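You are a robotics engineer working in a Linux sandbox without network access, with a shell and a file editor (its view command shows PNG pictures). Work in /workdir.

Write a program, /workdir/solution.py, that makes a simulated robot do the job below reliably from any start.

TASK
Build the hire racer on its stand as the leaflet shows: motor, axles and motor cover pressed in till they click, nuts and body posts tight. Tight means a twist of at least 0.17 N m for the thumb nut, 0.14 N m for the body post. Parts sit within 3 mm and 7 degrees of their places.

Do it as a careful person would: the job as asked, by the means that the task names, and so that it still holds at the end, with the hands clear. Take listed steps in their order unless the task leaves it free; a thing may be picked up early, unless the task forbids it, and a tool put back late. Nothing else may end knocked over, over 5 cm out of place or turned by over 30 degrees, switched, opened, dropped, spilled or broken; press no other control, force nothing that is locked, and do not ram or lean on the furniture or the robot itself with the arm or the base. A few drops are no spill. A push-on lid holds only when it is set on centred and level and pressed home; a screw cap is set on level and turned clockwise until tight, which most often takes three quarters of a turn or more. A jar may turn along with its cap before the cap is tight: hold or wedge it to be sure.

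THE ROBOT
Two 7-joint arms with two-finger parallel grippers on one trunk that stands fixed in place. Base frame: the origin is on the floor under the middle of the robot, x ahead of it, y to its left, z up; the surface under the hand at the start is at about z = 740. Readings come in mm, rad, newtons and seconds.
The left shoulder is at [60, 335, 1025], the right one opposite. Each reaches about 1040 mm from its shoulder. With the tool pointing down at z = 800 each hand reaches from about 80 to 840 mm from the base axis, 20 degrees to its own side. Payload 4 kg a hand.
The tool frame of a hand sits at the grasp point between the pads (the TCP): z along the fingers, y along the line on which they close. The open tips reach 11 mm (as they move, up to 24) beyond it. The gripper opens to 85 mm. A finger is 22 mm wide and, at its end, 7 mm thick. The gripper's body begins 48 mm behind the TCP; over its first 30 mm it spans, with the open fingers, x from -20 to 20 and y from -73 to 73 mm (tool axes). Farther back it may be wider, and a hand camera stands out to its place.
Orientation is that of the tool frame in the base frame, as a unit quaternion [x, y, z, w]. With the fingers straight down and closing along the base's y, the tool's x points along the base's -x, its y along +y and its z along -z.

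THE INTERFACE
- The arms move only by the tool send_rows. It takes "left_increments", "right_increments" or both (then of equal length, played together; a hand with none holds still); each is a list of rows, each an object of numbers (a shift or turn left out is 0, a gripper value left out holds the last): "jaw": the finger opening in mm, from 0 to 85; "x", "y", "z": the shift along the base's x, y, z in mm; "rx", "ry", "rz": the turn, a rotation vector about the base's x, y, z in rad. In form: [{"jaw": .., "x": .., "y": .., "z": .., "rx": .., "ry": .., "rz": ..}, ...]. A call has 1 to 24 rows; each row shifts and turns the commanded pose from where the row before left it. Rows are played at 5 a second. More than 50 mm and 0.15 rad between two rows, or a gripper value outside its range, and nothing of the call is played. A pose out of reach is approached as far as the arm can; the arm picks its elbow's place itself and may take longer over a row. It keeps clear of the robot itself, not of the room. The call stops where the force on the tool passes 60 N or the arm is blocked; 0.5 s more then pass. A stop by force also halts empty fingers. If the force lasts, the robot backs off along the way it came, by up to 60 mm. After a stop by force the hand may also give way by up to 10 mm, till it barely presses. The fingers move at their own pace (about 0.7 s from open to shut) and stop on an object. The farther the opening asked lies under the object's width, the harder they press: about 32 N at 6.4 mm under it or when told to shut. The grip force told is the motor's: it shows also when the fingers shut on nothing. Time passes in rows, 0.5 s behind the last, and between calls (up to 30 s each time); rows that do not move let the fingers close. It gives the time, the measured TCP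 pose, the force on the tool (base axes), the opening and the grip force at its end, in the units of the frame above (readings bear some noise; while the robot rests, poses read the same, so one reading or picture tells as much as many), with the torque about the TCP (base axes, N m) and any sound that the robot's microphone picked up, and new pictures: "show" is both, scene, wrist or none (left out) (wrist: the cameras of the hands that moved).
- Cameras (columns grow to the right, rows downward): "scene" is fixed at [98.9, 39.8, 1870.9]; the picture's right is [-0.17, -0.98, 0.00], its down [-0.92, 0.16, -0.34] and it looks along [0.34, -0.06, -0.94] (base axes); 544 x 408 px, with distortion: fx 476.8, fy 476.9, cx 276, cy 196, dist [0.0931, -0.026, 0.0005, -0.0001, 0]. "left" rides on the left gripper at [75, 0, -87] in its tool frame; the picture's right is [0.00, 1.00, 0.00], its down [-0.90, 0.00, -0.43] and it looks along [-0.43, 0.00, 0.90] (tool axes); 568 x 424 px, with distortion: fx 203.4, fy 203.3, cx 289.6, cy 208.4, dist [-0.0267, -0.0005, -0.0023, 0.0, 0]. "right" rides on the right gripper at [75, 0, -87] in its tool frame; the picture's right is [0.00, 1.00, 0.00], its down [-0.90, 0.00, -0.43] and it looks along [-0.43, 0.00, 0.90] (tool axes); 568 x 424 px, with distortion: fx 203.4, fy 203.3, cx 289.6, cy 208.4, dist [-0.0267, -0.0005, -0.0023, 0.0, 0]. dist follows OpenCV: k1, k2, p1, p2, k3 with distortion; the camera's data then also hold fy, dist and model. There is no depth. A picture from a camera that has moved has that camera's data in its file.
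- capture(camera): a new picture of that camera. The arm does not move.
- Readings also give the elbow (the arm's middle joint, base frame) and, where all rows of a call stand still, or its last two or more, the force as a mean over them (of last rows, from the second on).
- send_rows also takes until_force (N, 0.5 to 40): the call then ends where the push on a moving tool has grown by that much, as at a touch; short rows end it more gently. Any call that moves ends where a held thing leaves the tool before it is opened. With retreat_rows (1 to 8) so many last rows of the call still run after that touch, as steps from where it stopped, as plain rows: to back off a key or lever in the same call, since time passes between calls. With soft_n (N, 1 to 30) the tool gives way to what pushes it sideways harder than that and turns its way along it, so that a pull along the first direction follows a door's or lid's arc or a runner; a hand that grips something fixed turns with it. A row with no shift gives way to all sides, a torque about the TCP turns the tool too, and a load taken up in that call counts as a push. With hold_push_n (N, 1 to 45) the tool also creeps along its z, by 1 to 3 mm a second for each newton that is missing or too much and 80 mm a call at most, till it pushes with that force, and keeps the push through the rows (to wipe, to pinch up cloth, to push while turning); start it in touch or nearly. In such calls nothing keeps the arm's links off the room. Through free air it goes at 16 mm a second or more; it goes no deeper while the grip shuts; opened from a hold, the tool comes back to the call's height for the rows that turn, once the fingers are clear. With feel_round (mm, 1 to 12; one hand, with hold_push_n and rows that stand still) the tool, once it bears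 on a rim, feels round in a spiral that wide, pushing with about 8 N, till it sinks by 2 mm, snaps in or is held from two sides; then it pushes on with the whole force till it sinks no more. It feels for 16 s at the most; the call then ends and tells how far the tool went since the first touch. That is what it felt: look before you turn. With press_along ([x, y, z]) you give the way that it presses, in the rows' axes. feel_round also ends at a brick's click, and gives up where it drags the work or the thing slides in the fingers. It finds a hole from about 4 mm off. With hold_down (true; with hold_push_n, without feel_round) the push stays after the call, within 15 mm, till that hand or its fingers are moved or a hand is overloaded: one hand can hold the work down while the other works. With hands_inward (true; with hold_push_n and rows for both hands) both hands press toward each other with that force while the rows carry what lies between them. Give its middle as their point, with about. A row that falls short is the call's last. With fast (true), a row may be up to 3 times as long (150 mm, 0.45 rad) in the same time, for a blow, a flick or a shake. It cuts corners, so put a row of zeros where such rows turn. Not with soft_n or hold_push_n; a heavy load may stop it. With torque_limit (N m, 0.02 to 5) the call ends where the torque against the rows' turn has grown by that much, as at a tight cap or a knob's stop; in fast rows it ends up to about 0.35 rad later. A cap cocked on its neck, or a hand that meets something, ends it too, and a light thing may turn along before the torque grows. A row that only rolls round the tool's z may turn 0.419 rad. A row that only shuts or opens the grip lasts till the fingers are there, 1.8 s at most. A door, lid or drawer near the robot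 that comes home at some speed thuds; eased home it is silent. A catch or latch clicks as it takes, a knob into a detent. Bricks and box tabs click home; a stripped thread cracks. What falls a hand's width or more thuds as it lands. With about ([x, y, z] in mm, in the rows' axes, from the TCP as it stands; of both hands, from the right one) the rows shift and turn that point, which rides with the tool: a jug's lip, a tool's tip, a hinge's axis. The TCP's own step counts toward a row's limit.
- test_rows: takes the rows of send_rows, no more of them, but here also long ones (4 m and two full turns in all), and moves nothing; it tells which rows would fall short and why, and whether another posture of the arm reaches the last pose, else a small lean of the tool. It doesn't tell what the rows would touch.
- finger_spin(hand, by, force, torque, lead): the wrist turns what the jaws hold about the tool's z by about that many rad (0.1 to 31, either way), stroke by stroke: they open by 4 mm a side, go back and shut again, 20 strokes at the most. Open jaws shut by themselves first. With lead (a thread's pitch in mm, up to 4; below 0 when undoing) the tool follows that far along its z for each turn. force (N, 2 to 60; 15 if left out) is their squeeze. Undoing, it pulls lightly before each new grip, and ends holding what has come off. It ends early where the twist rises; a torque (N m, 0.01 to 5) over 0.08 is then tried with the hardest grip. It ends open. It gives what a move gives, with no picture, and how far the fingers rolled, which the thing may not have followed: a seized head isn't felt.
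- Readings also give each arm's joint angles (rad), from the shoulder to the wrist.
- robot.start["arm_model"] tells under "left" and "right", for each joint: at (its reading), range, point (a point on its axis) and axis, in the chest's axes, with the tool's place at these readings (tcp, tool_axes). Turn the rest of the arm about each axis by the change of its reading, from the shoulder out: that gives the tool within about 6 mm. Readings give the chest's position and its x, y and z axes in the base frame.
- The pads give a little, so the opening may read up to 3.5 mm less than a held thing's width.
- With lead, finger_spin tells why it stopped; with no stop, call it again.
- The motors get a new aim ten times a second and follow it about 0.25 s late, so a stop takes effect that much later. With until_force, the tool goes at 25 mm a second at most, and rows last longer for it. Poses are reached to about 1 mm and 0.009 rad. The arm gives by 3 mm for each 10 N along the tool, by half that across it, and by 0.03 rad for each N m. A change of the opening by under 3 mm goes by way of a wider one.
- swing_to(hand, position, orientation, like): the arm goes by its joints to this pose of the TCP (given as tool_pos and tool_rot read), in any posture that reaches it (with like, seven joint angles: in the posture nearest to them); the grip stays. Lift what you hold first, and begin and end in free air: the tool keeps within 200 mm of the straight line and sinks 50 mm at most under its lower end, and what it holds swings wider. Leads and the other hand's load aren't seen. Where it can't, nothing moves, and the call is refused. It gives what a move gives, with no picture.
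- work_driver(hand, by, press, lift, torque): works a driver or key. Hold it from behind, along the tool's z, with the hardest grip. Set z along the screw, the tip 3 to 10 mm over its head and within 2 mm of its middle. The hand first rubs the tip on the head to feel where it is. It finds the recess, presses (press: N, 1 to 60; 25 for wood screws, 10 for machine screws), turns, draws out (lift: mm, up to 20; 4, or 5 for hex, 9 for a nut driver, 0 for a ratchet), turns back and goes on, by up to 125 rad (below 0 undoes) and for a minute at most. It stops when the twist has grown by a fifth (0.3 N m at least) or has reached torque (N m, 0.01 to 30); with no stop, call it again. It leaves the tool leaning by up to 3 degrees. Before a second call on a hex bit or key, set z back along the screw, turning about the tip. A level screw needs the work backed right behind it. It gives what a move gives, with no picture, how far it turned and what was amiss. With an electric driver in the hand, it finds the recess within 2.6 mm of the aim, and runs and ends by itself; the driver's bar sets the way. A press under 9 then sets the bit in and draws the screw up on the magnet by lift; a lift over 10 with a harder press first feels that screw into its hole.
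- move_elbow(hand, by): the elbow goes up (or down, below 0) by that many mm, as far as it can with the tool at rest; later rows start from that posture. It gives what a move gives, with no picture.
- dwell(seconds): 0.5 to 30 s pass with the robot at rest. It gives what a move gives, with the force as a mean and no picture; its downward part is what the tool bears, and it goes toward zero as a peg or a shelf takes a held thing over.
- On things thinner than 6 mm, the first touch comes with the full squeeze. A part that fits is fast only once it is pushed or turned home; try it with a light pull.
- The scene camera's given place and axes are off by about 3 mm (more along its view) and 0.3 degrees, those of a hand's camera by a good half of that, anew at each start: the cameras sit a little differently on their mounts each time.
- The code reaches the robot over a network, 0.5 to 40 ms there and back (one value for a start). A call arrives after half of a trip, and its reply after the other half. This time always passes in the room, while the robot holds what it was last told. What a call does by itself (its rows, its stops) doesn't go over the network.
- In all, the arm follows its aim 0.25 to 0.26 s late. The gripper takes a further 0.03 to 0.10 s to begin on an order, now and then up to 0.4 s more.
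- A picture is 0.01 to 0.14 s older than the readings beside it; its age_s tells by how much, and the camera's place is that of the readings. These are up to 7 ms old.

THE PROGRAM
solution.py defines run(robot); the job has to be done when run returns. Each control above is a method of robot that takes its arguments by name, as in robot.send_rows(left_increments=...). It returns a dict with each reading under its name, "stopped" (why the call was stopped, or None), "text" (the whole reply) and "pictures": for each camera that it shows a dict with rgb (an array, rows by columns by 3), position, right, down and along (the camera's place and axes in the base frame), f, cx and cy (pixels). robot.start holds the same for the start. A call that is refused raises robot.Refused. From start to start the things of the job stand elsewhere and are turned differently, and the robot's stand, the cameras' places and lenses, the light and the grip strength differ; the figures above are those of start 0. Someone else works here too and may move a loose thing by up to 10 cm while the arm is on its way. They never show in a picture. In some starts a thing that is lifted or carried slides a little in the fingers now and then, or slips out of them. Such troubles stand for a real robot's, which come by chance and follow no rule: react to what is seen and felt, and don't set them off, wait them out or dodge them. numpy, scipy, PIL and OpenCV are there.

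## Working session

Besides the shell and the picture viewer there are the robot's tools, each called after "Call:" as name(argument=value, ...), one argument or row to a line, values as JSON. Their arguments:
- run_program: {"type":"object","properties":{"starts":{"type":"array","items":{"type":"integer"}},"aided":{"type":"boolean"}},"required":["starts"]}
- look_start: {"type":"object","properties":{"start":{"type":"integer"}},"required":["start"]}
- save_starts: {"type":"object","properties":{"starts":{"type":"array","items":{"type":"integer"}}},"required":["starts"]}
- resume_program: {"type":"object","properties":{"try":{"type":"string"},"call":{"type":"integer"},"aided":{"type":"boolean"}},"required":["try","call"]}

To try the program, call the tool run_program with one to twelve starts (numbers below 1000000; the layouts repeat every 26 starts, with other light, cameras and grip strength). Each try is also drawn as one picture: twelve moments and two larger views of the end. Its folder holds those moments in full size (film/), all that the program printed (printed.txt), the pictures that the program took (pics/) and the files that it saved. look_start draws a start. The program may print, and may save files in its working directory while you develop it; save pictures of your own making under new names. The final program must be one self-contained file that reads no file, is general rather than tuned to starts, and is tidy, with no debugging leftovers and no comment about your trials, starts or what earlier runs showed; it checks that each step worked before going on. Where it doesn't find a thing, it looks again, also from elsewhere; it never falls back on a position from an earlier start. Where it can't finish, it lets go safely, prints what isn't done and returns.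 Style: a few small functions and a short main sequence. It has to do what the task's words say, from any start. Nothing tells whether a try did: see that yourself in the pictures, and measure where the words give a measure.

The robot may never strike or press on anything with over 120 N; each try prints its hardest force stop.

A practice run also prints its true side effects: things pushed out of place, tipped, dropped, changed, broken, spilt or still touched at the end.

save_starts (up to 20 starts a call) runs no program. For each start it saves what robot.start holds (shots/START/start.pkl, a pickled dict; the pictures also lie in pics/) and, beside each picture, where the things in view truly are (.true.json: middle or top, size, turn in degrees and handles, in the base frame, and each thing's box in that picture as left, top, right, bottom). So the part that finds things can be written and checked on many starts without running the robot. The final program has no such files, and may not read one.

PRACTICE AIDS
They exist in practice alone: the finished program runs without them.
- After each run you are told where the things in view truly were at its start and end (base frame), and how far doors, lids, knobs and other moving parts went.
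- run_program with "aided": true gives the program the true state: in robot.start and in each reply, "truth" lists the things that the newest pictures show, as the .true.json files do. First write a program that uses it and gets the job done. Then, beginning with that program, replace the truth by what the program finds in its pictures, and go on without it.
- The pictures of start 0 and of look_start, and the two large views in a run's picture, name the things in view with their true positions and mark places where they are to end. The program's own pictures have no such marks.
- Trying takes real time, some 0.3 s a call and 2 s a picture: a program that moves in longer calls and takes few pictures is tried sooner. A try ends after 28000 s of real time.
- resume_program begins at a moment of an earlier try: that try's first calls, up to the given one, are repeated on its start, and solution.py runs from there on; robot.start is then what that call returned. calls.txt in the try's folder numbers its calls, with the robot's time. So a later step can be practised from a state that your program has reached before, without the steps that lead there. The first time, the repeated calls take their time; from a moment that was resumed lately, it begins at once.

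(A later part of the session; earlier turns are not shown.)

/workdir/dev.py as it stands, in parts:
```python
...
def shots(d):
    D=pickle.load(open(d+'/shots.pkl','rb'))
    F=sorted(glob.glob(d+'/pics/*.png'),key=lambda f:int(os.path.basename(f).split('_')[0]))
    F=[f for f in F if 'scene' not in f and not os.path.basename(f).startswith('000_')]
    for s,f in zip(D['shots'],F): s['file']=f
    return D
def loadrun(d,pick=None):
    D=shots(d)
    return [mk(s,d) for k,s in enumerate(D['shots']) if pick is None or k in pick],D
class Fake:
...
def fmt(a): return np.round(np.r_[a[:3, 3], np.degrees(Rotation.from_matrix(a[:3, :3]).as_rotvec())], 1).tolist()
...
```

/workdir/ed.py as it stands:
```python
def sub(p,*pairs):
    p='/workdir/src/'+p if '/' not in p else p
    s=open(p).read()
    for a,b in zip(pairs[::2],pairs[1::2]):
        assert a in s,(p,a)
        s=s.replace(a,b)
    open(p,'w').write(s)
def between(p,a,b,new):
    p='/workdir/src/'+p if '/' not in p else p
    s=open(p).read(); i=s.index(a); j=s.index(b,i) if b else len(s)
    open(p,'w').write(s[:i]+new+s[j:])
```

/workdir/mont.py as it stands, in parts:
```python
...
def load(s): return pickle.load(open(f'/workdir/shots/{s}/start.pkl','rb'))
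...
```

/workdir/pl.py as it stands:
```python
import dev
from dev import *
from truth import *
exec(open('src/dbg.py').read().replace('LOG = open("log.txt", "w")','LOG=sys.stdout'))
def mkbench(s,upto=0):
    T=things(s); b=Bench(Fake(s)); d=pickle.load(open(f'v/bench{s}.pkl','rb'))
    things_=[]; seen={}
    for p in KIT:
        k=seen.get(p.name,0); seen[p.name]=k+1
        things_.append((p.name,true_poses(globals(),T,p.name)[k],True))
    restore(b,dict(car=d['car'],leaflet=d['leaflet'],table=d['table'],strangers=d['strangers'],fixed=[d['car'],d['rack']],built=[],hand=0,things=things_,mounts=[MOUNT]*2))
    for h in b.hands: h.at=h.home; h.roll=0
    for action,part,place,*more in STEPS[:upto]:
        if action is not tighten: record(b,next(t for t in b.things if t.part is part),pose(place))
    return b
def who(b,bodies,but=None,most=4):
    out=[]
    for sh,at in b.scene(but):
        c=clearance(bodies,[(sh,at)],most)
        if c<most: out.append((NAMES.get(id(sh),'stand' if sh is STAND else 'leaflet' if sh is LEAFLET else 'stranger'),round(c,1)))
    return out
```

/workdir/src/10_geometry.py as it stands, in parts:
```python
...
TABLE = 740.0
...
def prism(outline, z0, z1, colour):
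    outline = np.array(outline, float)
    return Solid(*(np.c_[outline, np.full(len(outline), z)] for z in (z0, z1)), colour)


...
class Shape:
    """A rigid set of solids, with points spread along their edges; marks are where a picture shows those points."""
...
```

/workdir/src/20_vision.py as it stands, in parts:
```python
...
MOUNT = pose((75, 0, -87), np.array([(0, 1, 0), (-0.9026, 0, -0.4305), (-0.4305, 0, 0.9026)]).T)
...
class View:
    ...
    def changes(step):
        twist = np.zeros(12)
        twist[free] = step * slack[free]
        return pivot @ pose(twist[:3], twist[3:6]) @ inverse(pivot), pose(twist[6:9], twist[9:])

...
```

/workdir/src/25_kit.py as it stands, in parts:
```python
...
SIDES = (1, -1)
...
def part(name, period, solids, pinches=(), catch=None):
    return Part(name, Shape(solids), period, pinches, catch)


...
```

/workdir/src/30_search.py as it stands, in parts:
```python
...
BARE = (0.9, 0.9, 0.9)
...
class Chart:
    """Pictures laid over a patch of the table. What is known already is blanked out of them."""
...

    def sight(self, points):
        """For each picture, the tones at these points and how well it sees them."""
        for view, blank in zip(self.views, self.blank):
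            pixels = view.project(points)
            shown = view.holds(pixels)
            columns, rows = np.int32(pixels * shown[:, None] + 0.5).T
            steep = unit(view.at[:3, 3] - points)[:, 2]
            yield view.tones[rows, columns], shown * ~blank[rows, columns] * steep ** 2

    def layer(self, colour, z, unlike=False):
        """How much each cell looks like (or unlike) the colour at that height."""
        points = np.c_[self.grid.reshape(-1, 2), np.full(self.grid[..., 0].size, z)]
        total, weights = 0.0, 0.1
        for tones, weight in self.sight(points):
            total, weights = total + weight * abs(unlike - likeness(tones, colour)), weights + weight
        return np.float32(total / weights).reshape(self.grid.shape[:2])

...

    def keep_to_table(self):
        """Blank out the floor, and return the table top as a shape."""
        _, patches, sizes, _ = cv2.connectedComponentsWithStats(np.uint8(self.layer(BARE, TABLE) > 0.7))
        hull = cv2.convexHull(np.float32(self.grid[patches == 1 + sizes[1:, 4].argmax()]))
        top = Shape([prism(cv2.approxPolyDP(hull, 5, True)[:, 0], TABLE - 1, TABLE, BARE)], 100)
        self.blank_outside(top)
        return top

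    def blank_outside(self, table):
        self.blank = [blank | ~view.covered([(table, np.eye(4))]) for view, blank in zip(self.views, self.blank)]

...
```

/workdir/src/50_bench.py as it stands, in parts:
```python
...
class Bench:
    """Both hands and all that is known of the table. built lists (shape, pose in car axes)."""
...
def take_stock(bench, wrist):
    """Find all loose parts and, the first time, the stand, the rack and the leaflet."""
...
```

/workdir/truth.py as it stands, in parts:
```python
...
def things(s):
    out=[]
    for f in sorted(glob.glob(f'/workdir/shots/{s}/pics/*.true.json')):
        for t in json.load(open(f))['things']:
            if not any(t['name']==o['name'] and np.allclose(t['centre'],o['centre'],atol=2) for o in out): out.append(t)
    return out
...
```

```bash
cd /workdir; cat /tmp/a.txt | tail -3 | cut -c1-900; grep -v "^    [.l]" runs/017_start39/log.txt | head -30; grep -v "^    [.l]" runs/017_start45/log.txt | head -30; python3 -c "
from truth import *
for s in (13,19):
  for t in things(s): print(s,t['name'],t['centre'],t['yaw'],t['tilt'])
"
```

```text
14 18 [body post err=[-1.3 0.7 5.6] yaw 0.0 truetilt 87 mytilt 88]; aside(transponder r lean 0 open+16 [ 523. -217.]->[500. -50.]); aside(body post r lean 0 open+16 [ 519. -291.]->[ 525. -350.]); aside(thumb nut r lean 12 open+16 [ 784. -258.]->[ 625. -325.]); aside(thumb nut r lean 12 open+16 [ 794. -410.]->[ 625. -325.]); aside(body post r lean 43 open+16 [ 673. -392.]->[ 625. -325.])
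15 6 [front axle err=[-1.7 -3.1 -0.4] yaw -0.1 truetilt 8 mytilt 0]; [battery err=[-2.8 -2.2 0.1] yaw -0.4 truetilt 0 mytilt 0]; [battery brace err=[-3.1 -1.8 0.0] yaw -0.1 truetilt 0 mytilt 0]; [speed controller err=[-3.0 -1.9 -0.4] yaw 1.2 truetilt 0 mytilt 0]; [receiver err=[-3.1 -1.8 -0.4] yaw -0.1 truetilt 0 mytilt 0]; aside(body post r lean 1 open+16 [ 587. -351.]->[ 525. -175.])
16 8 [battery err=[-1.5 -3.5 0.1] yaw 0.3 truetilt 0 mytilt 0]; [motor cover err=[-2.1 -1.9 3.4] yaw 0.9 truetilt 0 mytilt 3]; [servo err=[-1.7 -3.6 0.0] yaw -4.0 truetilt 0 mytilt 0]; [transponder err=[0.3 -1.6 0.1] yaw 4.3 truetilt 0 mytilt 0]; [thumb nut err=[-2.9 -2.3 0.0] yaw 0.0 truetilt 0 mytilt 0]; [thumb nut err=[-1.1 -2.7 1.9] yaw 0.0 truetilt 20 mytilt 16]; [body post err=[-0.9 -3.7 0.0] yaw 0.0 truetilt 0 mytilt 0]; aside(thumb nut r lean 26 open+16 [ 471. -208.]->[ 350. -325.]); aside(motor cover r lean 3 open+16 [ 450. -317.]->[ 425. -350.]); transponder r w16 open+4 endroom 2.1; aside(body post r lean 12 open+16 [ 266. -361.]->[ 300. -150.])
  take_stock (27.6s): car [470.1 0.3 740.0 0.0 0.0 89.8] leaflet [657.0 10.0 740.0 0.0 0.0 0.0] rack [556.6 -320.4 740.0 -0.0 -0.0 -90.6] strangers [[817.0, -475.0], [864.0, 542.0]]
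    rear axle [409.8 -378.8 767.7 0.0 0.0 92.6]
    front axle [318.1 -126.5 765.6 0.0 0.0 167.8]
    battery [526.1 304.6 740.0 0.0 0.0 165.0]
    bumper [359.8 430.2 740.0 0.0 0.0 164.4]
    motor cover [425.4 -254.3 740.0 0.0 0.0 99.0]
    motor [296.9 -285.1 757.9 0.0 0.0 100.1]
    battery brace [946.9 312.0 740.0 0.0 0.0 -1.6]
    speed controller [607.7 216.5 740.0 0.0 0.0 131.2]
    servo [705.4 255.2 740.0 0.0 0.0 168.1]
    receiver [579.8 134.8 740.0 0.0 0.0 86.3]
    transponder [619.0 313.4 740.0 0.0 0.0 29.0]
    thumb nut [477.3 -183.3 741.7 19.7 -1.2 -1.0]
    thumb nut [674.5 -257.8 740.0 0.0 0.0 0.0]
    body post [420.1 -485.5 740.0 0.0 0.0 0.0]
    body post [597.7 -352.9 740.0 0.0 0.0 0.0]
    aerial [558.8 -243.0 748.0 -0.2 1.4 -90.6]
  fit (0.4s): chassis share 0.58 moved [-0.3 0.1 0.0 0.0 0.0 0.2]
  fit (0.2s): chassis share 0.58 moved [-0.0 0.0 0.0 0.0 0.0 0.0]
  calibrate (0.8s): right mount [0.5 -0.4 -0.2 -0.2 0.2 -0.3] car [469.9 0.1 740.0 0.0 0.0 90.0]
  fit (0.4s): chassis share 0.53 moved [0.3 0.2 0.0 0.0 0.0 -0.1]
  fit (0.2s): chassis share 0.53 moved [-0.0 -0.0 0.0 0.0 0.0 0.0]
  calibrate (0.7s): left mount [-0.8 -0.8 -2.1 0.1 0.1 -0.2] car [469.8 0.4 740.0 0.0 0.0 89.9]
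END t=111 call 55 cpu 30
  take_stock (62.6s): car [468.1 49.4 740.0 0.0 0.0 90.1] leaflet [655.0 8.0 740.0 0.0 0.0 0.0] rack [555.4 -270.4 740.0 -0.0 -0.0 -90.1] strangers [[812.0, -444.0], [830.0, -381.0]]
    rear axle [408.0 -332.3 767.7 0.0 0.0 91.8]
    front axle [307.4 -84.8 765.6 0.0 0.0 173.6]
    battery [364.1 464.6 740.0 -0.0 -0.0 -172.8]
    bumper [602.6 397.6 740.0 0.0 0.0 156.9]
    motor cover [554.2 -467.6 740.0 0.0 0.0 145.4]
    motor [341.6 -245.6 757.9 0.0 0.0 77.2]
    battery brace [329.3 140.3 740.0 0.0 0.0 42.7]
    speed controller [516.8 266.4 740.0 0.0 0.0 44.3]
    servo [571.3 195.1 740.0 0.0 0.0 162.4]
    receiver [655.4 250.2 755.3 155.5 -90.7 0.0]
    transponder [370.1 365.1 740.0 0.0 0.0 77.1]
    thumb nut [629.0 -371.4 740.0 0.0 0.0 0.0]
    thumb nut [489.2 -211.4 740.0 0.0 0.0 0.0]
    body post [605.4 -130.8 740.0 0.0 0.0 0.0]
    body post [391.6 -165.7 740.0 0.0 0.0 0.0]
    aerial [559.4 -188.4 748.1 -0.2 2.0 -90.0]
  fit (0.4s): chassis share 0.62 moved [0.6 -1.9 0.0 0.0 0.0 -0.2]
  fit (0.2s): chassis share 0.62 moved [0.0 -0.0 0.0 0.0 0.0 -0.0]
  calibrate (0.8s): right mount [1.6 1.1 0.1 -0.2 -0.1 0.0] car [470.0 50.0 740.0 0.0 0.0 89.9]
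  fit (0.4s): chassis share 0.55 moved [0.4 0.3 0.0 0.0 0.0 0.0]
  fit (0.2s): chassis share 0.55 moved [-0.0 0.0 0.0 0.0 0.0 -0.0]
  calibrate (0.7s): left mount [1.0 0.7 -4.6 -0.1 0.0 0.2] car [469.7 50.4 740.0 0.0 0.0 89.9]
END t=107 call 55 cpu 65
13 short battery [525.0, 304.0, 752.0] -15.0 0
13 steering servo [705.0, 255.0, 756.0] -12.0 0
13 speed controller [607.0, 215.0, 750.0] -50.0 0
13 radio receiver [579.0, 135.0, 748.0] 86.0 0
13 lap transponder [618.0, 313.0, 747.0] -149.0 0
13 battery brace [401.0, 179.0, 747.0] 67.0 0
13 foam bumper [355.0, 430.0, 750.0] -105.0 0
13 aerial tube [559.0, -243.0, 803.0] -90.0 2
13 electric motor [307.0, -284.0, 758.0] -80.0 11
13 rear axle [411.0, -379.0, 768.0] -87.0 7
13 front axle [318.0, -129.0, 766.0] -12.0 8
13 motor cover [427.0, -255.0, 748.0] -81.0 0
13 thumb nut [676.0, -257.0, 747.0] 119.0 0
13 thumb nut [478.0, -185.0, 749.0] -123.0 19
13 body post [599.0, -352.0, 771.0] -145.0 0
13 body post [422.0, -486.0, 771.0] -116.0 0
19 short battery [363.0, 470.0, 752.0] -171.0 0
19 steering servo [572.0, 193.0, 756.0] -11.0 0
19 speed controller [516.0, 268.0, 750.0] 46.0 0
19 radio receiver [654.0, 250.0, 748.0] -61.0 0
19 lap transponder [369.0, 366.0, 747.0] 71.0 0
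19 battery brace [331.0, 141.0, 747.0] -47.0 0
19 foam bumper [603.0, 402.0, 750.0] -112.0 0
19 aerial tube [559.0, -193.0, 803.0] -90.0 2
19 electric motor [351.0, -252.0, 758.0] -99.0 11
19 rear axle [410.0, -333.0, 768.0] -88.0 7
19 front axle [306.0, -87.0, 766.0] -6.0 8
19 motor cover [557.0, -469.0, 748.0] -35.0 0
19 thumb nut [632.0, -372.0, 747.0] 1.0 0
19 thumb nut [491.0, -211.0, 747.0] -20.0 0
19 body post [394.0, -166.0, 771.0] 71.0 0
19 body post [608.0, -130.0, 771.0] 86.0 0
```

```bash
cd /workdir; cat /tmp/a.txt | tail -1 | cut -c1-900; grep -h "calibrate" runs/01[5-7]*/log.txt | sed 's/.*: //' | sort | cut -c1-60
cat > t5.py <<'E'
from dev import *
V,D=loadrun('runs/'+sys.argv[1],range(8))
ims=[cv2.resize(v.rgb.clip(0,255).astype(np.uint8),None,fx=.85,fy=.85) for v in V]
cv2.imwrite('v/a.png',np.vstack([np.hstack(ims[:4]),np.hstack(ims[4:])])[...,::-1])
E
python3 t5.py 017_start39
```

```text
16 8 [battery err=[-1.5 -3.5 0.1] yaw 0.3 truetilt 0 mytilt 0]; [motor cover err=[-2.1 -1.9 3.4] yaw 0.9 truetilt 0 mytilt 3]; [servo err=[-1.7 -3.6 0.0] yaw -4.0 truetilt 0 mytilt 0]; [transponder err=[0.3 -1.6 0.1] yaw 4.3 truetilt 0 mytilt 0]; [thumb nut err=[-2.9 -2.3 0.0] yaw 0.0 truetilt 0 mytilt 0]; [thumb nut err=[-1.1 -2.7 1.9] yaw 0.0 truetilt 20 mytilt 16]; [body post err=[-0.9 -3.7 0.0] yaw 0.0 truetilt 0 mytilt 0]; aside(thumb nut r lean 26 open+16 [ 471. -208.]->[ 350. -325.]); aside(motor cover r lean 3 open+16 [ 450. -317.]->[ 425. -350.]); transponder r w16 open+4 endroom 2.1; aside(body post r lean 12 open+16 [ 266. -361.]->[ 300. -150.])
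left mount [-0.3 -0.7 -2.0 -0.1 -0.1 -0.0] car [519.5 50.3 7
left mount [-0.4 1.5 -2.5 -0.0 0.0 0.1] car [620.1 -49.9 740
left mount [-0.8 -0.8 -2.1 0.1 0.1 -0.2] car [469.8 0.4 740.
left mount [-1.8 0.4 -4.6 -0.2 0.2 0.1] car [469.8 50.3 740.
left mount [0.0 -1.4 1.4 -0.0 -0.2 0.1] car [519.9 -50.0 740
left mount [0.6 0.6 2.6 -0.0 -0.1 0.2] car [519.7 50.3 740.0
left mount [0.8 1.5 1.3 -0.1 0.1 0.1] car [519.8 50.4 740.0 
left mount [0.9 0.4 2.2 0.2 0.1 0.3] car [620.0 -100.1 740.0
left mount [1.0 -1.4 3.8 0.3 0.1 0.2] car [469.9 100.0 740.0
left mount [1.0 0.7 -4.6 -0.1 0.0 0.2] car [469.7 50.4 740.0
left mount [1.1 0.1 2.1 0.1 0.0 -0.1] car [419.8 -49.8 740.0
left mount [1.1 0.5 2.2 -0.1 0.0 0.2] car [419.7 -100.0 740.
left mount [1.9 0.6 -0.3 -0.3 -0.2 0.1] car [519.8 0.2 740.0
right mount [-0.1 -0.3 0.5 -0.3 0.1 0.0] car [520.0 -0.1 740
right mount [-0.1 0.7 0.4 -0.2 0.2 -0.2] car [419.7 -50.2 74
right mount [-0.2 0.5 0.3 0.1 0.0 0.1] car [620.1 -100.2 740
right mount [-0.3 -0.2 4.3 -0.1 0.2 0.0] car [519.7 50.0 740
right mount [-0.4 -0.8 2.4 0.3 -0.1 0.1] car [470.0 99.8 740
right mount [-1.4 -0.5 2.9 -0.1 0.2 0.1] car [469.9 50.0 740
right mount [0.0 1.3 -0.1 0.1 -0.1 -0.0] car [620.2 -50.3 74
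right mount [0.5 -0.4 -0.2 -0.2 0.2 -0.3] car [469.9 0.1 740
right mount [0.7 -0.5 -1.6 -0.3 0.2 0.1] car [519.8 50.2 740
right mount [1.2 0.9 2.1 0.1 -0.3 0.2] car [520.1 -50.2 740.
right mount [1.5 -1.0 2.4 -0.2 0.0 -0.2] car [519.9 49.9 740
right mount [1.6 1.1 0.1 -0.2 -0.1 0.0] car [470.0 50.0 740.
right mount [1.7 -0.1 1.9 -0.2 0.0 0.1] car [420.0 -100.3 74
```

View /workdir/v/a.png

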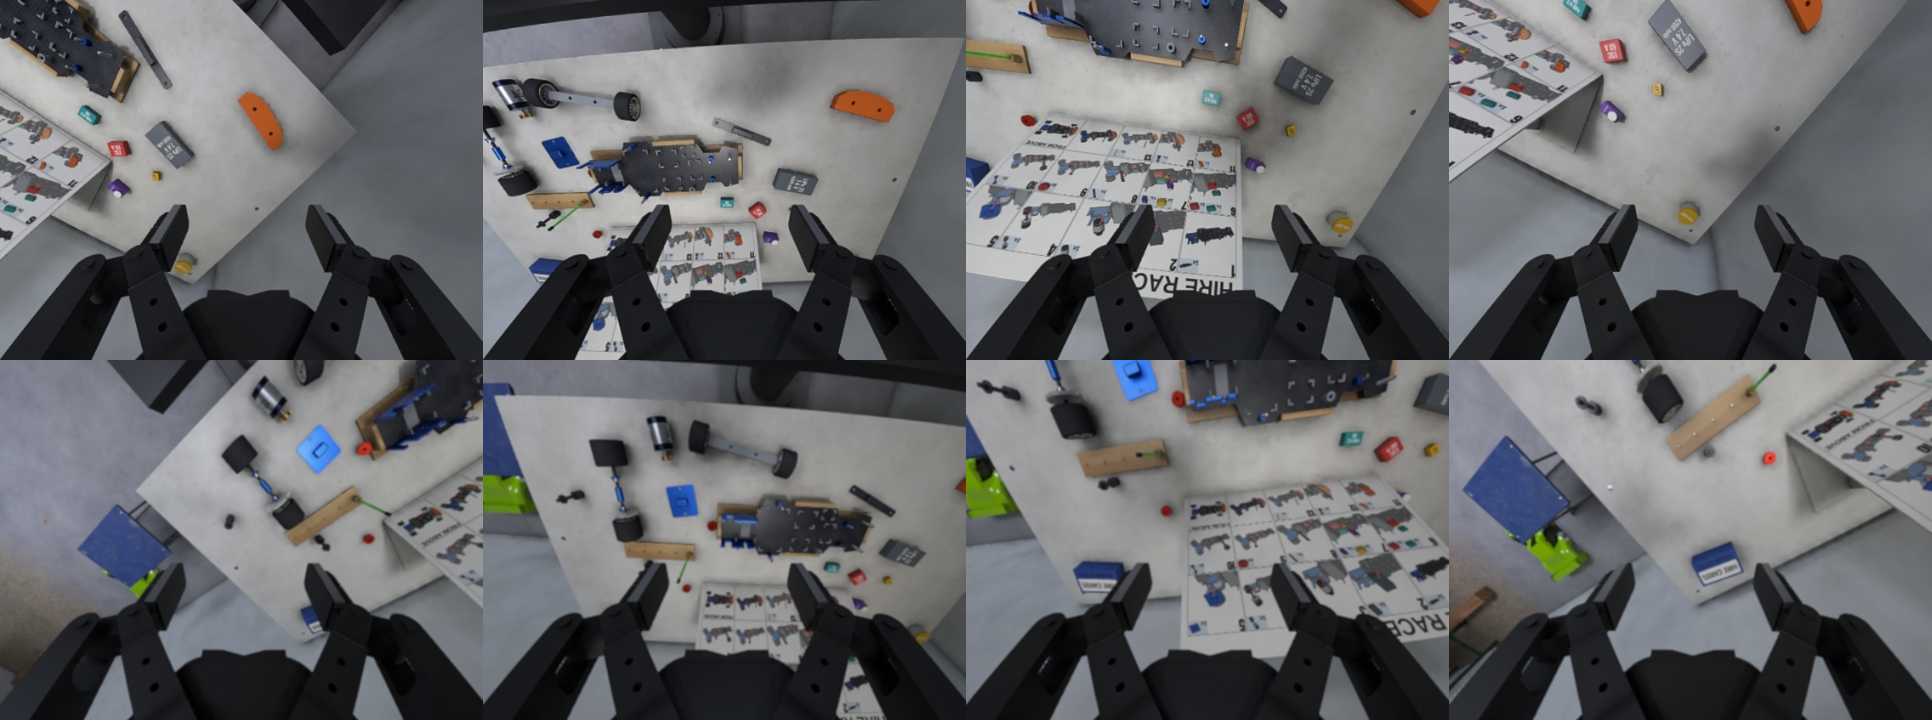

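```bash
cd /workdir; cat /tmp/a.txt | tail -1 | cut -c1-900; ps aux | grep t4.py | head -3; cat t.py; cat > t6.py <<'E'
from pl import *
import dev
run=sys.argv[1]; s=int(run.split('start')[1])%26
V,D=loadrun('runs/'+run,range(8))
d=D['states'][0]
for v in V: v.at=v.tool@(MOUNT if len(sys.argv)<4 else d['mounts'][v.side=='right'])
dev.survey=lambda b,w: Chart(V,(150,-750),(1000,750))
_ref=dev.refine
def ref(views,part,at,others):
    r=_ref(views,part,at,others)
    if part.name==sys.argv[2]: print('  cand',fmt(at),'->',fmt(r[0]),round(r[1],2),len(views))
    return r
dev.refine=ref
_g=Chart.guesses
def g(self,shape,*a):
    r=_g(self,shape,*a)
    if shape is SHAPES[sys.argv[2]]: print([round(float(x[0]),2) for x in r])
    return r
Chart.guesses=g
b=Bench(Fake(s)); take_stock(b,0); print(b.table.solids[0].low[:,:2].tolist())
E
export OMP_NUM_THREADS=1; python3 t6.py 017_start39 "battery brace"
```

```text
17 16 [battery err=[-161.4 -576.2 0.1] yaw 72.1 truetilt 0 mytilt 0]; [motor err=[1.3 -6.0 -0.1] yaw 0.9 truetilt 11 mytilt 0]; [thumb nut err=[-0.4 -2.4 9.3] yaw 0.0 truetilt 0 mytilt 169]; NOWAY there is no way to take the thumb nut; NOWAY there is no way to take the thumb nut; NOWAY there is no way to take the thumb nut
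agent     5265  0.0  0.0   4320  2664 ?        S    19:56   0:00 grep t4.py
import dev
from dev import *
from truth import *
_ref=dev.refine; SH={}
def ref(views,part,at,others):
    r=_ref(views,part,at,others); SH[r[0].tobytes()]=r[1]; return r
dev.refine=ref
for s in map(int,sys.argv[1:]):
    V,D=loadrun(f'runs/009_start{s}'); T=things(s); t0=time.time()
    b=Bench(Fake(s)); dev.survey=lambda bench,w: Chart(V,(150,-750),(1000,750))
    take_stock(b,0); line=[]
    for t in b.things:
        tp=true_poses(globals(),T,t.part.name)
        if not t.sure: line.append(t.part.name+' MISSING'); continue
        e=min((t.at[:3,3]-p[:3,3] for p in tp),key=np.linalg.norm); ey=np.degrees(wrap(yaw_of(t.at)-yaw_of(tp[0]),t.part.period)) if t.part.period>1 else 0
        if np.linalg.norm(e)>5 or abs(ey)>6 or t.at[2,2]<.995: line.append(f"{t.part.name} {e.round()} {ey:.0f} tilt {np.degrees(np.arccos(min(1,t.at[2,2]))):.0f}")
    print(s,round(time.time()-t0),' '.join(f"{100*SH[t.at.tobytes()]:.0f}" for t in b.things if t.sure),line,flush=True)
    pickle.dump(dict(car=b.car,leaflet=b.leaflet,rack=b.fixed[1][1],table=b.table.solids[0].low,strangers=[x.solids[0].low for x,_ in b.strangers]),open(f'v/bench{s}.pkl','wb'))
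[0.46, 0.46, 0.39, 0.38, 0.38, 0.37, 0.37, 0.34]
  cand [402.0 180.0 740.0 0.0 0.0 152.8] -> [402.2 180.9 740.0 0.0 0.0 156.1] 0.56 4
  cand [936.0 312.0 740.0 0.0 0.0 0.0] -> [946.9 312.0 740.0 0.0 0.0 -1.6] 0.62 3
  cand [939.0 315.0 740.0 0.0 0.0 174.7] -> [947.0 312.5 740.0 0.0 0.0 178.3] 0.62 3
  cand [939.0 279.0 740.0 0.0 0.0 174.7] -> [945.8 278.6 740.0 0.0 0.0 178.8] 0.61 3
  cand [939.0 297.0 740.0 0.0 0.0 174.7] -> [946.6 300.9 740.0 0.0 0.0 178.6] 0.62 3
  cand [939.0 258.0 740.0 0.0 0.0 174.7] -> [945.4 254.2 740.0 0.0 0.0 178.6] 0.59 3
  cand [933.0 207.0 740.0 0.0 0.0 0.0] -> [945.3 207.5 740.0 0.0 0.0 0.2] 0.47 2
  cand [936.0 207.0 740.0 0.0 0.0 174.7] -> [945.4 209.6 740.0 -0.0 -0.0 -179.9] 0.49 2
[[933.0, 603.0], [324.0, 606.0], [270.0, 588.0], [246.0, 528.0], [243.0, -528.0], [252.0, -600.0], [387.0, -606.0], [930.0, -603.0], [948.0, 384.0]]
```

```bash
cd /workdir; python3 - <<'E'
import pickle,glob,numpy as np
for r in sorted(glob.glob('runs/017*')):
    d=pickle.load(open(r+'/shots.pkl','rb'))['states'][0]
    print(r[-2:],d['table'][:,:2].astype(int).tolist(), d['car'][:2,3].round(), d['leaflet'][:2,3].round())
E
export OMP_NUM_THREADS=1; python3 t6.py 017_start43 "battery" & python3 t6.py 017_start43 "thumb nut" m > /tmp/b.txt; wait; cat /tmp/b.txt; python3 t5.py 017_start43
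```

```text
38 [[987, 555], [390, 552], [387, -582], [393, -654], [861, -663], [999, -657], [999, 537]] [620. -50.] [771. -28.]
39 [[933, 603], [324, 606], [270, 588], [246, 528], [243, -528], [252, -600], [387, -606], [930, -603], [948, 384]] [470.   0.] [657.  10.]
40 [[996, 504], [393, 504], [390, -552], [417, -591], [618, -705], [951, -750], [999, -660]] [ 620. -100.] [ 827. -164.]
41 [[879, 651], [372, 657], [291, 648], [288, -537], [294, -558], [909, -561], [978, -552], [999, 123], [984, 519], [957, 564]] [520.  50.] [748.  42.]
42 [[897, -714], [888, 504], [192, 504], [150, -516], [150, -648], [189, -720], [651, -750]] [ 420. -100.] [640. -18.]
43 [[987, -750], [999, -714], [993, 369], [942, 576], [834, 708], [354, 708], [309, 675], [243, 531], [150, -483], [150, -750]] [470. 100.] [699. 114.]
44 [[927, 555], [291, 558], [150, -465], [150, -750], [987, -750], [996, -735], [999, 15], [987, 483]] [520. -50.] [710.  27.]
45 [[933, -564], [933, 513], [912, 576], [834, 651], [249, 651], [243, 597], [240, -552], [840, -579]] [470.  50.] [655.   8.]
46 [[879, 654], [372, 657], [330, 654], [309, 642], [294, 522], [288, -309], [297, -558], [552, -561], [981, -552], [987, 141], [966, 438], [945, 525]] [520.  50.] [713. 102.]
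47 [[894, 600], [294, 606], [288, 600], [291, -609], [846, -618], [984, -606], [999, -117], [984, 483], [978, 516]] [520.   0.] [735.  -2.]
48 [[861, 555], [192, 555], [183, -534], [189, -657], [717, -663], [882, -657], [999, 72], [999, 387]] [420. -50.] [626.  54.]
49 [[906, 657], [291, 654], [291, -558], [987, -558], [999, 363], [984, 561]] [520.  50.] [721.  85.]
[0.32, 0.32, 0.3, 0.24, 0.24, 0.24, 0.24, 0.23]
  cand [219.0 -3.0 740.0 0.0 0.0 0.0] -> [218.6 -1.7 740.0 0.0 0.0 0.2] 0.44 2
  cand [219.0 0.0 740.0 0.0 0.0 179.8] -> [218.6 0.8 740.0 -0.0 -0.0 -179.9] 0.44 2
  cand [222.0 18.0 740.0 0.0 0.0 171.3] -> [218.5 22.4 740.0 -0.0 -0.0 -180.0] 0.44 2
  cand [216.0 -174.0 740.0 0.0 0.0 0.0] -> [219.0 -177.4 740.0 0.0 0.0 0.3] 0.4 2
  cand [216.0 -171.0 740.0 0.0 0.0 179.8] -> [219.0 -172.6 740.0 -0.0 -0.0 -179.7] 0.4 2
  cand [216.0 -201.0 740.0 0.0 0.0 0.0] -> [219.0 -195.4 740.0 0.0 0.0 0.3] 0.39 2
  cand [216.0 -198.0 740.0 0.0 0.0 179.8] -> [219.0 -195.4 740.0 -0.0 -0.0 -179.7] 0.39 2
  cand [219.0 -345.0 740.0 0.0 0.0 0.0] -> [219.2 -340.4 740.0 0.0 0.0 0.1] 0.4 3
[0.28, 0.28, 0.25, 0.25, 0.25, 0.24, 0.22, 0.22]
  cand [222.0 234.0 763.5 0.0 90.0 0.0] -> [216.3 233.5 763.5 0.0 90.0 -0.0] 0.2 3
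  cand [249.0 237.0 763.5 -127.2 0.2 127.2] -> [247.9 233.5 763.5 126.9 0.8 -126.9] 0.14 3
  cand [222.0 267.0 763.5 0.0 90.0 0.0] -> [216.5 276.1 763.5 0.6 90.0 -0.6] 0.27 3
  cand [219.0 213.0 763.5 0.2 90.0 -0.2] -> [216.2 220.2 763.5 -0.1 90.0 0.1] 0.22 2
  cand [249.0 270.0 763.5 -127.2 0.2 127.2] -> [244.7 277.1 763.5 124.7 5.4 -124.7] 0.15 3
  cand [246.0 201.0 763.5 -122.7 9.4 122.7] -> [240.9 209.5 763.5 127.3 0.0 -127.3] 0.2 2
  cand [234.0 27.0 763.5 -118.0 17.9 118.0] -> [234.8 28.7 763.5 -119.1 15.9 119.1] 0.07 2
  cand [207.0 30.0 763.5 13.7 89.2 -13.7] -> [208.6 25.3 763.5 12.6 89.4 -12.6] 0.08 2
[0.21, 0.21, 0.2, 0.2, 0.18, 0.18, 0.17, 0.17]
  cand [225.0 66.0 788.0 85.4 33.5 33.5] -> [224.7 65.9 788.0 85.9 31.8 31.8] 0.06 2
  cand [240.0 45.0 788.0 40.0 -102.4 -102.4] -> [239.6 46.1 788.0 39.5 -102.7 -102.7] 0.07 2
  cand [246.0 51.0 788.0 74.8 -59.9 -59.9] -> [244.3 47.4 788.0 73.5 -62.2 -62.2] 0.08 2
  cand [222.0 48.0 788.0 67.2 72.4 72.4] -> [221.5 47.6 788.0 69.3 69.3 69.3] 0.09 2
  cand [225.0 39.0 788.0 40.2 102.2 102.2] -> [225.9 37.3 788.0 44.7 98.3 98.3] 0.05 2
  cand [240.0 57.0 788.0 87.0 -27.1 -27.1] -> [243.2 53.3 788.0 85.7 -32.3 -32.3] 0.03 2
  cand [234.0 66.0 788.0 90.0 0.0 0.0] -> [235.4 66.2 788.0 90.0 3.4 3.4] 0.08 2
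  cand [234.0 42.0 788.0 0.2 127.2 127.2] -> [237.8 41.3 788.0 6.7 -124.1 -124.1] 0.1 2
[0.21, 0.2, 0.2, 0.2, 0.18, 0.18, 0.17, 0.17]
  cand [225.0 69.0 788.0 -40.0 102.4 -102.4] -> [226.6 67.7 788.0 -43.8 99.0 -99.0] 0.04 2
  cand [243.0 48.0 788.0 -85.4 -33.5 33.5] -> [242.2 48.9 788.0 -85.9 -31.7 31.7] 0.06 2
  cand [246.0 51.0 788.0 -62.8 -78.6 78.6] -> [244.7 47.8 788.0 -64.0 -76.9 76.9] 0.07 2
  cand [219.0 45.0 788.0 -74.8 59.9 -59.9] -> [216.7 45.0 788.0 -69.4 69.2 -69.2] 0.23 2
  cand [240.0 57.0 788.0 -33.3 -107.7 107.7] -> [243.2 53.3 788.0 -39.0 -103.2 103.2] 0.04 2
  cand [225.0 36.0 788.0 -87.0 27.1 -27.1] -> [224.1 35.3 788.0 -86.7 28.6 -28.6] 0.05 2
  cand [234.0 42.0 788.0 -90.0 -0.0 -0.0] -> [237.9 41.4 788.0 -89.9 -4.9 4.9] 0.1 2
  cand [225.0 -153.0 788.0 -9.0 122.9 -122.9] -> [226.0 -147.9 788.0 -0.2 -127.2 127.2] 0.19 2
[0.25, 0.25, 0.23, 0.23, 0.23, 0.23, 0.23, 0.22]
  cand [246.0 234.0 763.5 -0.2 -90.0 -0.2] -> [240.9 233.4 763.5 -0.0 -90.0 -0.0] 0.21 3
  cand [222.0 237.0 763.5 127.2 -0.2 127.2] -> [216.3 241.9 763.5 127.2 -0.1 127.2] 0.19 3
  cand [222.0 216.0 763.5 127.2 -0.2 127.2] -> [216.2 220.2 763.5 -127.2 -0.1 -127.2] 0.22 3
  cand [246.0 213.0 763.5 -0.2 -90.0 -0.2] -> [240.9 220.3 763.5 0.1 -90.0 0.1] 0.21 2
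  cand [216.0 21.0 763.5 -122.9 -9.0 -122.9] -> [216.6 21.5 763.5 -127.3 -0.1 -127.3] 0.27 2
  cand [240.0 21.0 763.5 6.7 -89.8 6.7] -> [241.2 14.4 763.5 0.1 -90.0 0.1] 0.26 2
  cand [243.0 198.0 763.5 -7.0 -89.8 -7.0] -> [240.9 207.2 763.5 0.1 -90.0 0.1] 0.19 2
  cand [225.0 273.0 763.5 127.2 -0.2 127.2] -> [225.4 276.6 763.5 125.9 -3.0 125.9] 0.11 3
[0.33, 0.33, 0.27, 0.27, 0.26, 0.26, 0.26, 0.26]
  cand [222.0 9.0 764.3 180.0 -0.2 0.0] -> [217.5 4.7 764.3 180.0 0.3 0.0] 0.27 2
  cand [222.0 6.0 764.3 0.0 180.0 0.0] -> [217.5 1.4 764.3 0.3 -180.0 -0.0] 0.3 2
  cand [219.0 -177.0 764.3 0.0 180.0 0.0] -> [218.0 -182.1 764.3 0.6 -180.0 -0.0] 0.29 2
  cand [219.0 -174.0 764.3 180.0 -0.2 0.0] -> [218.0 -177.0 764.3 180.0 0.6 0.0] 0.29 2
  cand [219.0 -204.0 764.3 0.0 180.0 0.0] -> [218.1 -205.5 764.3 0.3 -180.0 -0.0] 0.25 2
  cand [219.0 -201.0 764.3 180.0 -0.2 0.0] -> [218.0 -195.3 764.3 180.0 0.7 0.0] 0.31 2
  cand [219.0 -348.0 764.3 0.0 180.0 0.0] -> [218.0 -345.1 764.3 0.1 -180.0 -0.0] 0.26 3
  cand [219.0 -345.0 764.3 180.0 -0.2 0.0] -> [218.0 -343.0 764.3 180.0 0.1 0.0] 0.25 3
[[987.0, -750.0], [999.0, -714.0], [993.0, 369.0], [942.0, 576.0], [834.0, 708.0], [354.0, 708.0], [309.0, 675.0], [243.0, 531.0], [150.0, -483.0], [150.0, -750.0]]
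[0.53, 0.34]
  cand [711.0 -288.0 740.0 0.0 0.0 0.0] -> [712.9 -288.9 740.0 0.0 0.0 0.0] 0.96 4
  cand [432.0 -51.0 740.0 0.0 0.0 0.0] -> [431.3 -51.1 749.1 -3.6 -3.6 -0.1] 0.71 3
[0.34]
  cand [432.0 -51.0 740.0 0.0 0.0 0.0] -> [431.3 -51.1 749.1 -3.6 -3.6 -0.1] 0.71 3
[[978.0, -750.0], [999.0, -711.0], [993.0, 366.0], [933.0, 579.0], [831.0, 702.0], [366.0, 705.0], [309.0, 672.0], [264.0, 579.0], [243.0, 516.0], [150.0, -468.0], [150.0, -750.0]]
```

View /workdir/v/a.png

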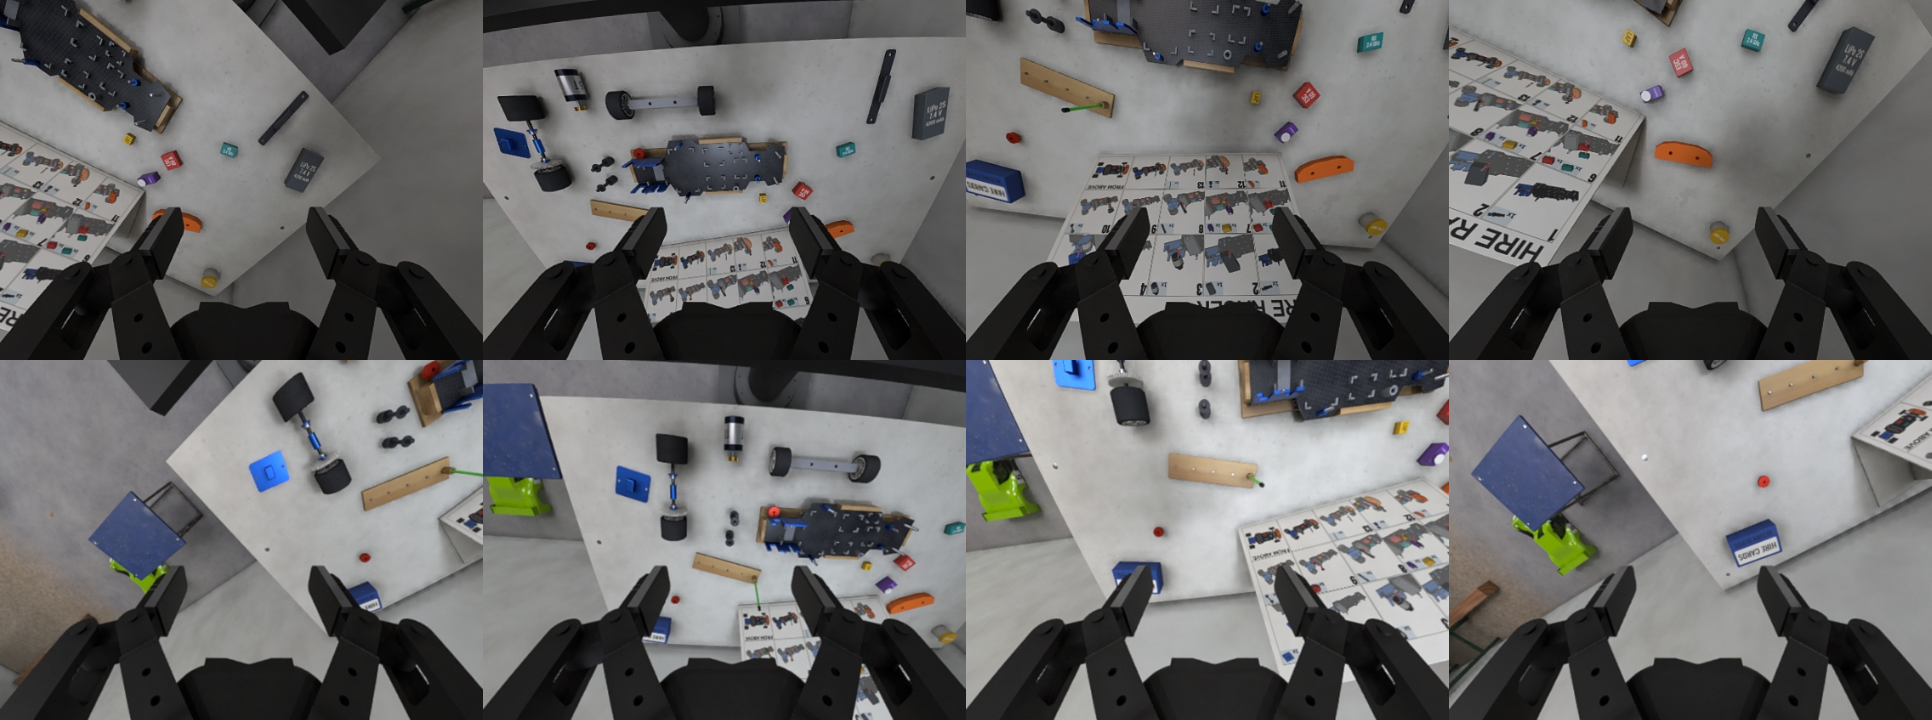

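```bash
cd /workdir; cat ed.py; python3 - <<'E'
from ed import *
between('src/30_search.py','    def keep_to_table(self):','    def blank_outside(self, table):','''    def table_round(self, point):
        """The table top as a shape: on each side of the point, the line along which the shade changes most."""
        size = self.grid.shape[:2]
        total, weights = 0.0, 0.02
        for tones, weight in self.sight(self.cells(TABLE)):
            weight = cv2.erode(weight.reshape(size), np.ones((5, 5)))
            total, weights = total + weight * np.array(np.gradient(cv2.blur(tones[:, 0].reshape(size), (3, 3)))), weights + weight
        offsets = self.grid[:, 0, 0] - point[0], self.grid[0, :, 1] - point[1]
        lines = (np.median(np.abs(total / weights)[0][:, abs(offsets[1]) < 550], 1),
                 np.median(np.abs(total / weights)[1][abs(offsets[0]) < 200], 0))
        (x0, x1), (y0, y1) = ([offset[(line * (side * offset > 150)).argmax()] for side in SIDES[::-1]] for offset, line in zip(offsets, lines))
        return Shape([prism(point[:2] + [(x0, y0), (x1, y0), (x1, y1), (x0, y1)], TABLE - 1, TABLE, BARE)], 100)

''')
sub('src/30_search.py','''    def sight(self, points):''','''    def cells(self, z):
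        return np.c_[self.grid.reshape(-1, 2), np.full(self.grid[..., 0].size, z)]

    def sight(self, points):''')
sub('src/30_search.py','''        points = np.c_[self.grid.reshape(-1, 2), np.full(self.grid[..., 0].size, z)]
        total, weights = 0.0, 0.1
        for tones, weight in self.sight(points):''','''        total, weights = 0.0, 0.1
        for tones, weight in self.sight(self.cells(z)):''')
E
grep -n "def table_round" -A16 src/30_search.py | tail -5; cat > t7.py <<'E'
from pl import *
for run in sys.argv[1:]:
    V,D=loadrun(run,range(8)); s=int(run.split('start')[1])%26
    car=D['states'][0]['car'] if 'states' in D and D['states'] else pickle.load(open(f'v/bench{s}.pkl','rb'))['car']
    for v in V: v.at=v.tool@MOUNT
    t=Chart(V,(120,-780),(1150,780)).table_round(car[:3,3])
    print(run,(t.low[:2]-car[:2,3]).round(),(t.high[:2]-car[:2,3]).round())
E
export OMP_NUM_THREADS=1; python3 t7.py runs/009* runs/015* runs/017*
```

```text
def sub(p,*pairs):
    p='/workdir/src/'+p if '/' not in p else p
    s=open(p).read()
    for a,b in zip(pairs[::2],pairs[1::2]):
        assert a in s,(p,a)
        s=s.replace(a,b)
    open(p,'w').write(s)
def between(p,a,b,new):
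    p='/workdir/src/'+p if '/' not in p else p
    s=open(p).read(); i=s.index(a); j=s.index(b,i) if b else len(s)
    open(p,'w').write(s[:i]+new+s[j:])
131-
132-    def blank_outside(self, table):
133-        self.blank = [blank | ~view.covered([(table, np.eye(4))]) for view, blank in zip(self.views, self.blank)]
134-
135-    def strangers(self):
runs/009_start0 [-334. -609.] [467. 609.]
runs/009_start1 [-231. -611.] [468. 610.]
runs/009_start10 [-232. -607.] [470. 608.]
runs/009_start11 [-385. -609.] [467. 609.]
runs/009_start2 [-282. -612.] [468. 603.]
runs/009_start3 [-384. -605.] [468. 607.]
runs/009_start4 [-384. -613.] [471. 608.]
runs/009_start5 [-382. -608.] [470. 607.]
runs/009_start6 [-230. -609.] [469. 609.]
runs/009_start7 [-230. -610.] [466. 608.]
runs/009_start8 [-385. -614.] [476. 610.]
runs/009_start9 [-383. -611.] [466. 607.]Traceback (most recent call last):
  File "/workdir/t7.py", line 6, in <module>
    t=Chart(V,(120,-780),(1150,780)).table_round(car[:3,3])
  File "/workdir/src/30_search.py", line 127, in table_round
    lines = (np.median(np.abs(total / weights)[0][:, abs(offsets[1]) < 550], 1),
                       ~~~~~~~~~~~~~~~~~~~~~~~^^^
IndexError: invalid index to scalar variable.
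```

```bash
cd /workdir; python3 - <<'E'
from ed import *
between('src/30_search.py','    def table_round(self, point):','    def blank_outside(self, table):','''    def table_round(self, point):
        """The table top as a shape: on each side of the point, the nearest long line along which the shade changes."""
        def edge(offsets, steps):
            return next((offset for offset, step in sorted(zip(offsets, steps)) if offset > 150 and step > 0.008), offsets.max())

        size = self.grid.shape[:2]
        total, weights = 0.0, 0.02
        for tones, weight in self.sight(self.cells(TABLE)):
            weight = cv2.erode(weight.reshape(size), np.ones((5, 5)))
            total, weights = total + weight * np.array(np.gradient(cv2.blur(tones[:, 0].reshape(size), (3, 3)))), weights + weight
        x, y = self.grid[:, 0, 0] - point[0], self.grid[0, :, 1] - point[1]
        along_x, along_y = np.abs(total / weights)
        along_x, along_y = np.median(along_x[:, abs(y) < 550], 1), np.median(along_y[abs(x) < 200], 0)
        self.dbg = x, along_x, y, along_y
        near, far, right, left = -edge(-x, along_x), edge(x, along_x), -edge(-y, along_y), edge(y, along_y)
        return Shape([prism(point[:2] + [(near, right), (far, right), (far, left), (near, left)], TABLE - 1, TABLE, BARE)], 100)

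''')
E
cat > t7.py <<'E'
from pl import *
for run in sys.argv[1:]:
    try: V,D=loadrun(run,range(8))
    except Exception: continue
    if len(V)<8: continue
    s=int(run.split('start')[1])%26
    car=D['states'][0]['car'] if 'states' in D and D['states'] else pickle.load(open(f'v/bench{s}.pkl','rb'))['car']
    for v in V: v.at=v.tool@MOUNT
    c=Chart(V,(120,-780),(1150,780)); t=c.table_round(car[:3,3]); x,ax,y,ay=c.dbg
    m=lambda o,a,lo,hi: round(1000*a[(o>lo)&(o<hi)].max())
    print(run,(t.low[:2]-car[:2,3]).round(),(t.high[:2]-car[:2,3]).round(),'in',m(x,ax,-215,-150),m(x,ax,150,450),m(y,ay,-590,-150),m(y,ay,150,590),'edge',m(x,ax,-240,-220),m(x,ax,455,480),m(y,ay,-620,-595),m(y,ay,595,620))
E
export OMP_NUM_THREADS=1; python3 t7.py runs/009* runs/015* runs/016* runs/017*
```

```text
runs/009_start0 [-223. -150.] [203. 186.] in 7 22 49 9 edge 198 74 192 145
runs/009_start1 [-150. -152.] [204. 151.] in 9 23 51 12 edge 216 93 177 80
runs/009_start10 [-223. -151.] [161. 152.] in 5 22 40 11 edge 307 94 159 150
runs/009_start11 [-223. -171.] [197. 171.] in 5 24 30 30 edge 215 101 196 147
runs/009_start2 [-150. -174.] [243. 153.] in 12 18 26 51 edge 184 100 187 90
runs/009_start3 [-225. -158.] [294. 166.] in 4 20 29 16 edge 219 57 161 107
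runs/009_start4 [-153. -157.] [207. 170.] in 11 20 71 16 edge 162 77 164 99
runs/009_start5 [-223. -173.] [296. 151.] in 4 19 58 16 edge 214 86 152 136
runs/009_start6 [-224. -171.] [187. 174.] in 5 25 46 11 edge 205 89 199 116
runs/009_start7 [-224. -151.] [205. 161.] in 7 25 62 11 edge 216 88 190 148
runs/009_start8 [-223. -155.] [290. 175.] in 5 22 31 27 edge 201 45 169 89
runs/009_start9 [-224. -158.] [193. 160.] in 4 28 77 14 edge 198 103 140 136
runs/016_start2 [-152. -173.] [253. 151.] in 12 18 25 33 edge 162 121 177 81
runs/017_start38 [-224. -151.] [151. 152.] in 5 21 76 13 edge 192 73 159 113
runs/017_start39 [-224. -174.] [163. 165.] in 7 21 38 15 edge 170 89 168 90
runs/017_start40 [-152. -152.] [322. 220.] in 10 18 59 11 edge 176 47 113 137
runs/017_start41 [-226. -152.] [290. 151.] in 7 17 50 19 edge 235 78 167 72
runs/017_start42 [-156. -173.] [198. 151.] in 11 27 34 14 edge 355 112 157 143
runs/017_start43 [-224. -151.] [235. 176.] in 6 16 37 14 edge 174 113 171 81
runs/017_start44 [-178. -151.] [299. 152.] in 8 32 56 12 edge 208 96 177 112
runs/017_start45 [-221. -158.] [160. 151.] in 8 28 60 11 edge 160 94 203 84
runs/017_start46 [-223. -152.] [293. 151.] in 7 16 50 28 edge 203 100 122 78
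runs/017_start47 [-226. -177.] [284. 192.] in 5 19 36 12 edge 236 87 184 94
runs/017_start48 [-225. -151.] [180. 239.] in 5 23 23 39 edge 353 89 153 114
runs/017_start49 [-181. -152.] [302. 151.] in 9 21 20 26 edge 233 95 182 95
```

```bash
cd /workdir; python3 - <<'E'
from ed import *
sub('src/30_search.py','''            return next((offset for offset, step in sorted(zip(offsets, steps)) if offset > 150 and step > 0.008), offsets.max())
''','''            outside = offsets > 150
            return offsets[outside & (steps >= min(0.08, steps[outside].max()))].min()
''','np.median(along_y[abs(x) < 200], 0)','np.percentile(along_y[abs(x - 100) < 300], 40, 0)')
E
export OMP_NUM_THREADS=1; python3 t7.py runs/009* runs/016* runs/017*
```

```text
runs/009_start0 [-226. -606.] [467. 606.] in 7 22 19 8 edge 198 74 145 152
runs/009_start1 [-228. -608.] [468. 607.] in 9 23 19 11 edge 216 93 111 74
runs/009_start10 [-226. -604.] [470. 605.] in 5 22 20 12 edge 307 94 116 162
runs/009_start11 [-226. -606.] [464. 606.] in 5 24 13 7 edge 215 101 155 156
runs/009_start2 [-225. -609.] [468. 603.] in 12 18 11 22 edge 184 100 130 88
runs/009_start3 [-225. -602.] [468. 607.] in 4 20 15 12 edge 219 57 128 99
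runs/009_start4 [-225. -610.] [471. 608.] in 11 20 15 12 edge 162 77 112 92
runs/009_start5 [-226. -605.] [470. 604.] in 4 19 22 14 edge 214 86 103 136
runs/009_start6 [-227. -606.] [469. 606.] in 5 25 18 8 edge 205 89 119 113
runs/009_start7 [-227. -607.] [466. 605.] in 7 25 20 12 edge 216 88 146 154
runs/009_start8 [-229. -614.] [476. 607.] in 5 22 13 15 edge 201 45 92 81
runs/009_start9 [-227. -608.] [466. 604.] in 4 28 31 6 edge 198 103 107 146
runs/016_start2 [-227. -608.] [466. 604.] in 12 18 11 21 edge 162 121 99 84
runs/017_start38 [-227. -607.] [466. 602.] in 5 21 44 10 edge 192 73 72 115
runs/017_start39 [-227. -606.] [466. 609.] in 7 21 15 10 edge 170 89 103 92
runs/017_start40 [-227. -611.] [469. 604.] in 10 18 28 6 edge 176 47 41 140
runs/017_start41 [-229. -608.] [464. 607.] in 7 17 24 14 edge 235 78 72 76
runs/017_start42 [-228. -614.] [465. 604.] in 11 27 11 10 edge 355 112 59 145
runs/017_start43 [-227. -610.] [472. 611.] in 6 16 13 16 edge 174 113 112 81
runs/017_start44 [-226. -607.] [467. 608.] in 8 32 20 9 edge 208 96 99 113
runs/017_start45 [-227. -605.] [463. 604.] in 8 28 25 14 edge 160 94 116 83
runs/017_start46 [-229. -611.] [464. 607.] in 7 16 33 14 edge 203 100 51 88
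runs/017_start47 [-229. -609.] [464. 603.] in 5 19 12 10 edge 236 87 96 94
runs/017_start48 [-228. -607.] [465. 608.] in 5 23 10 22 edge 353 89 103 112
runs/017_start49 [-226. -611.] [467. 607.] in 9 21 17 12 edge 233 95 114 95
```

```bash
cd /workdir; export OMP_NUM_THREADS=1; for o in "abs(x) < 200], 30" "abs(x - 30) < 240], 35" "abs(x) < 220], 20"; do sed -i -E "s/np.percentile\(along_y\[[^]]*\], [0-9]+, 0\)/np.percentile(along_y[$o, 0)/" src/30_search.py; python3 t7.py runs/009* runs/016* runs/017* | awk '{n=NF; a=$(n-6); b=$(n-5); c=$(n-1); d=$n; if(a>A)A=a; if(b>B)B=b; if(C==""||c<C)C=c; if(D==""||d<D)D=d} END{print A,B,C,D}'; done
```

```text
45 17 69 68
37 19 64 70
10 8 57 55
```

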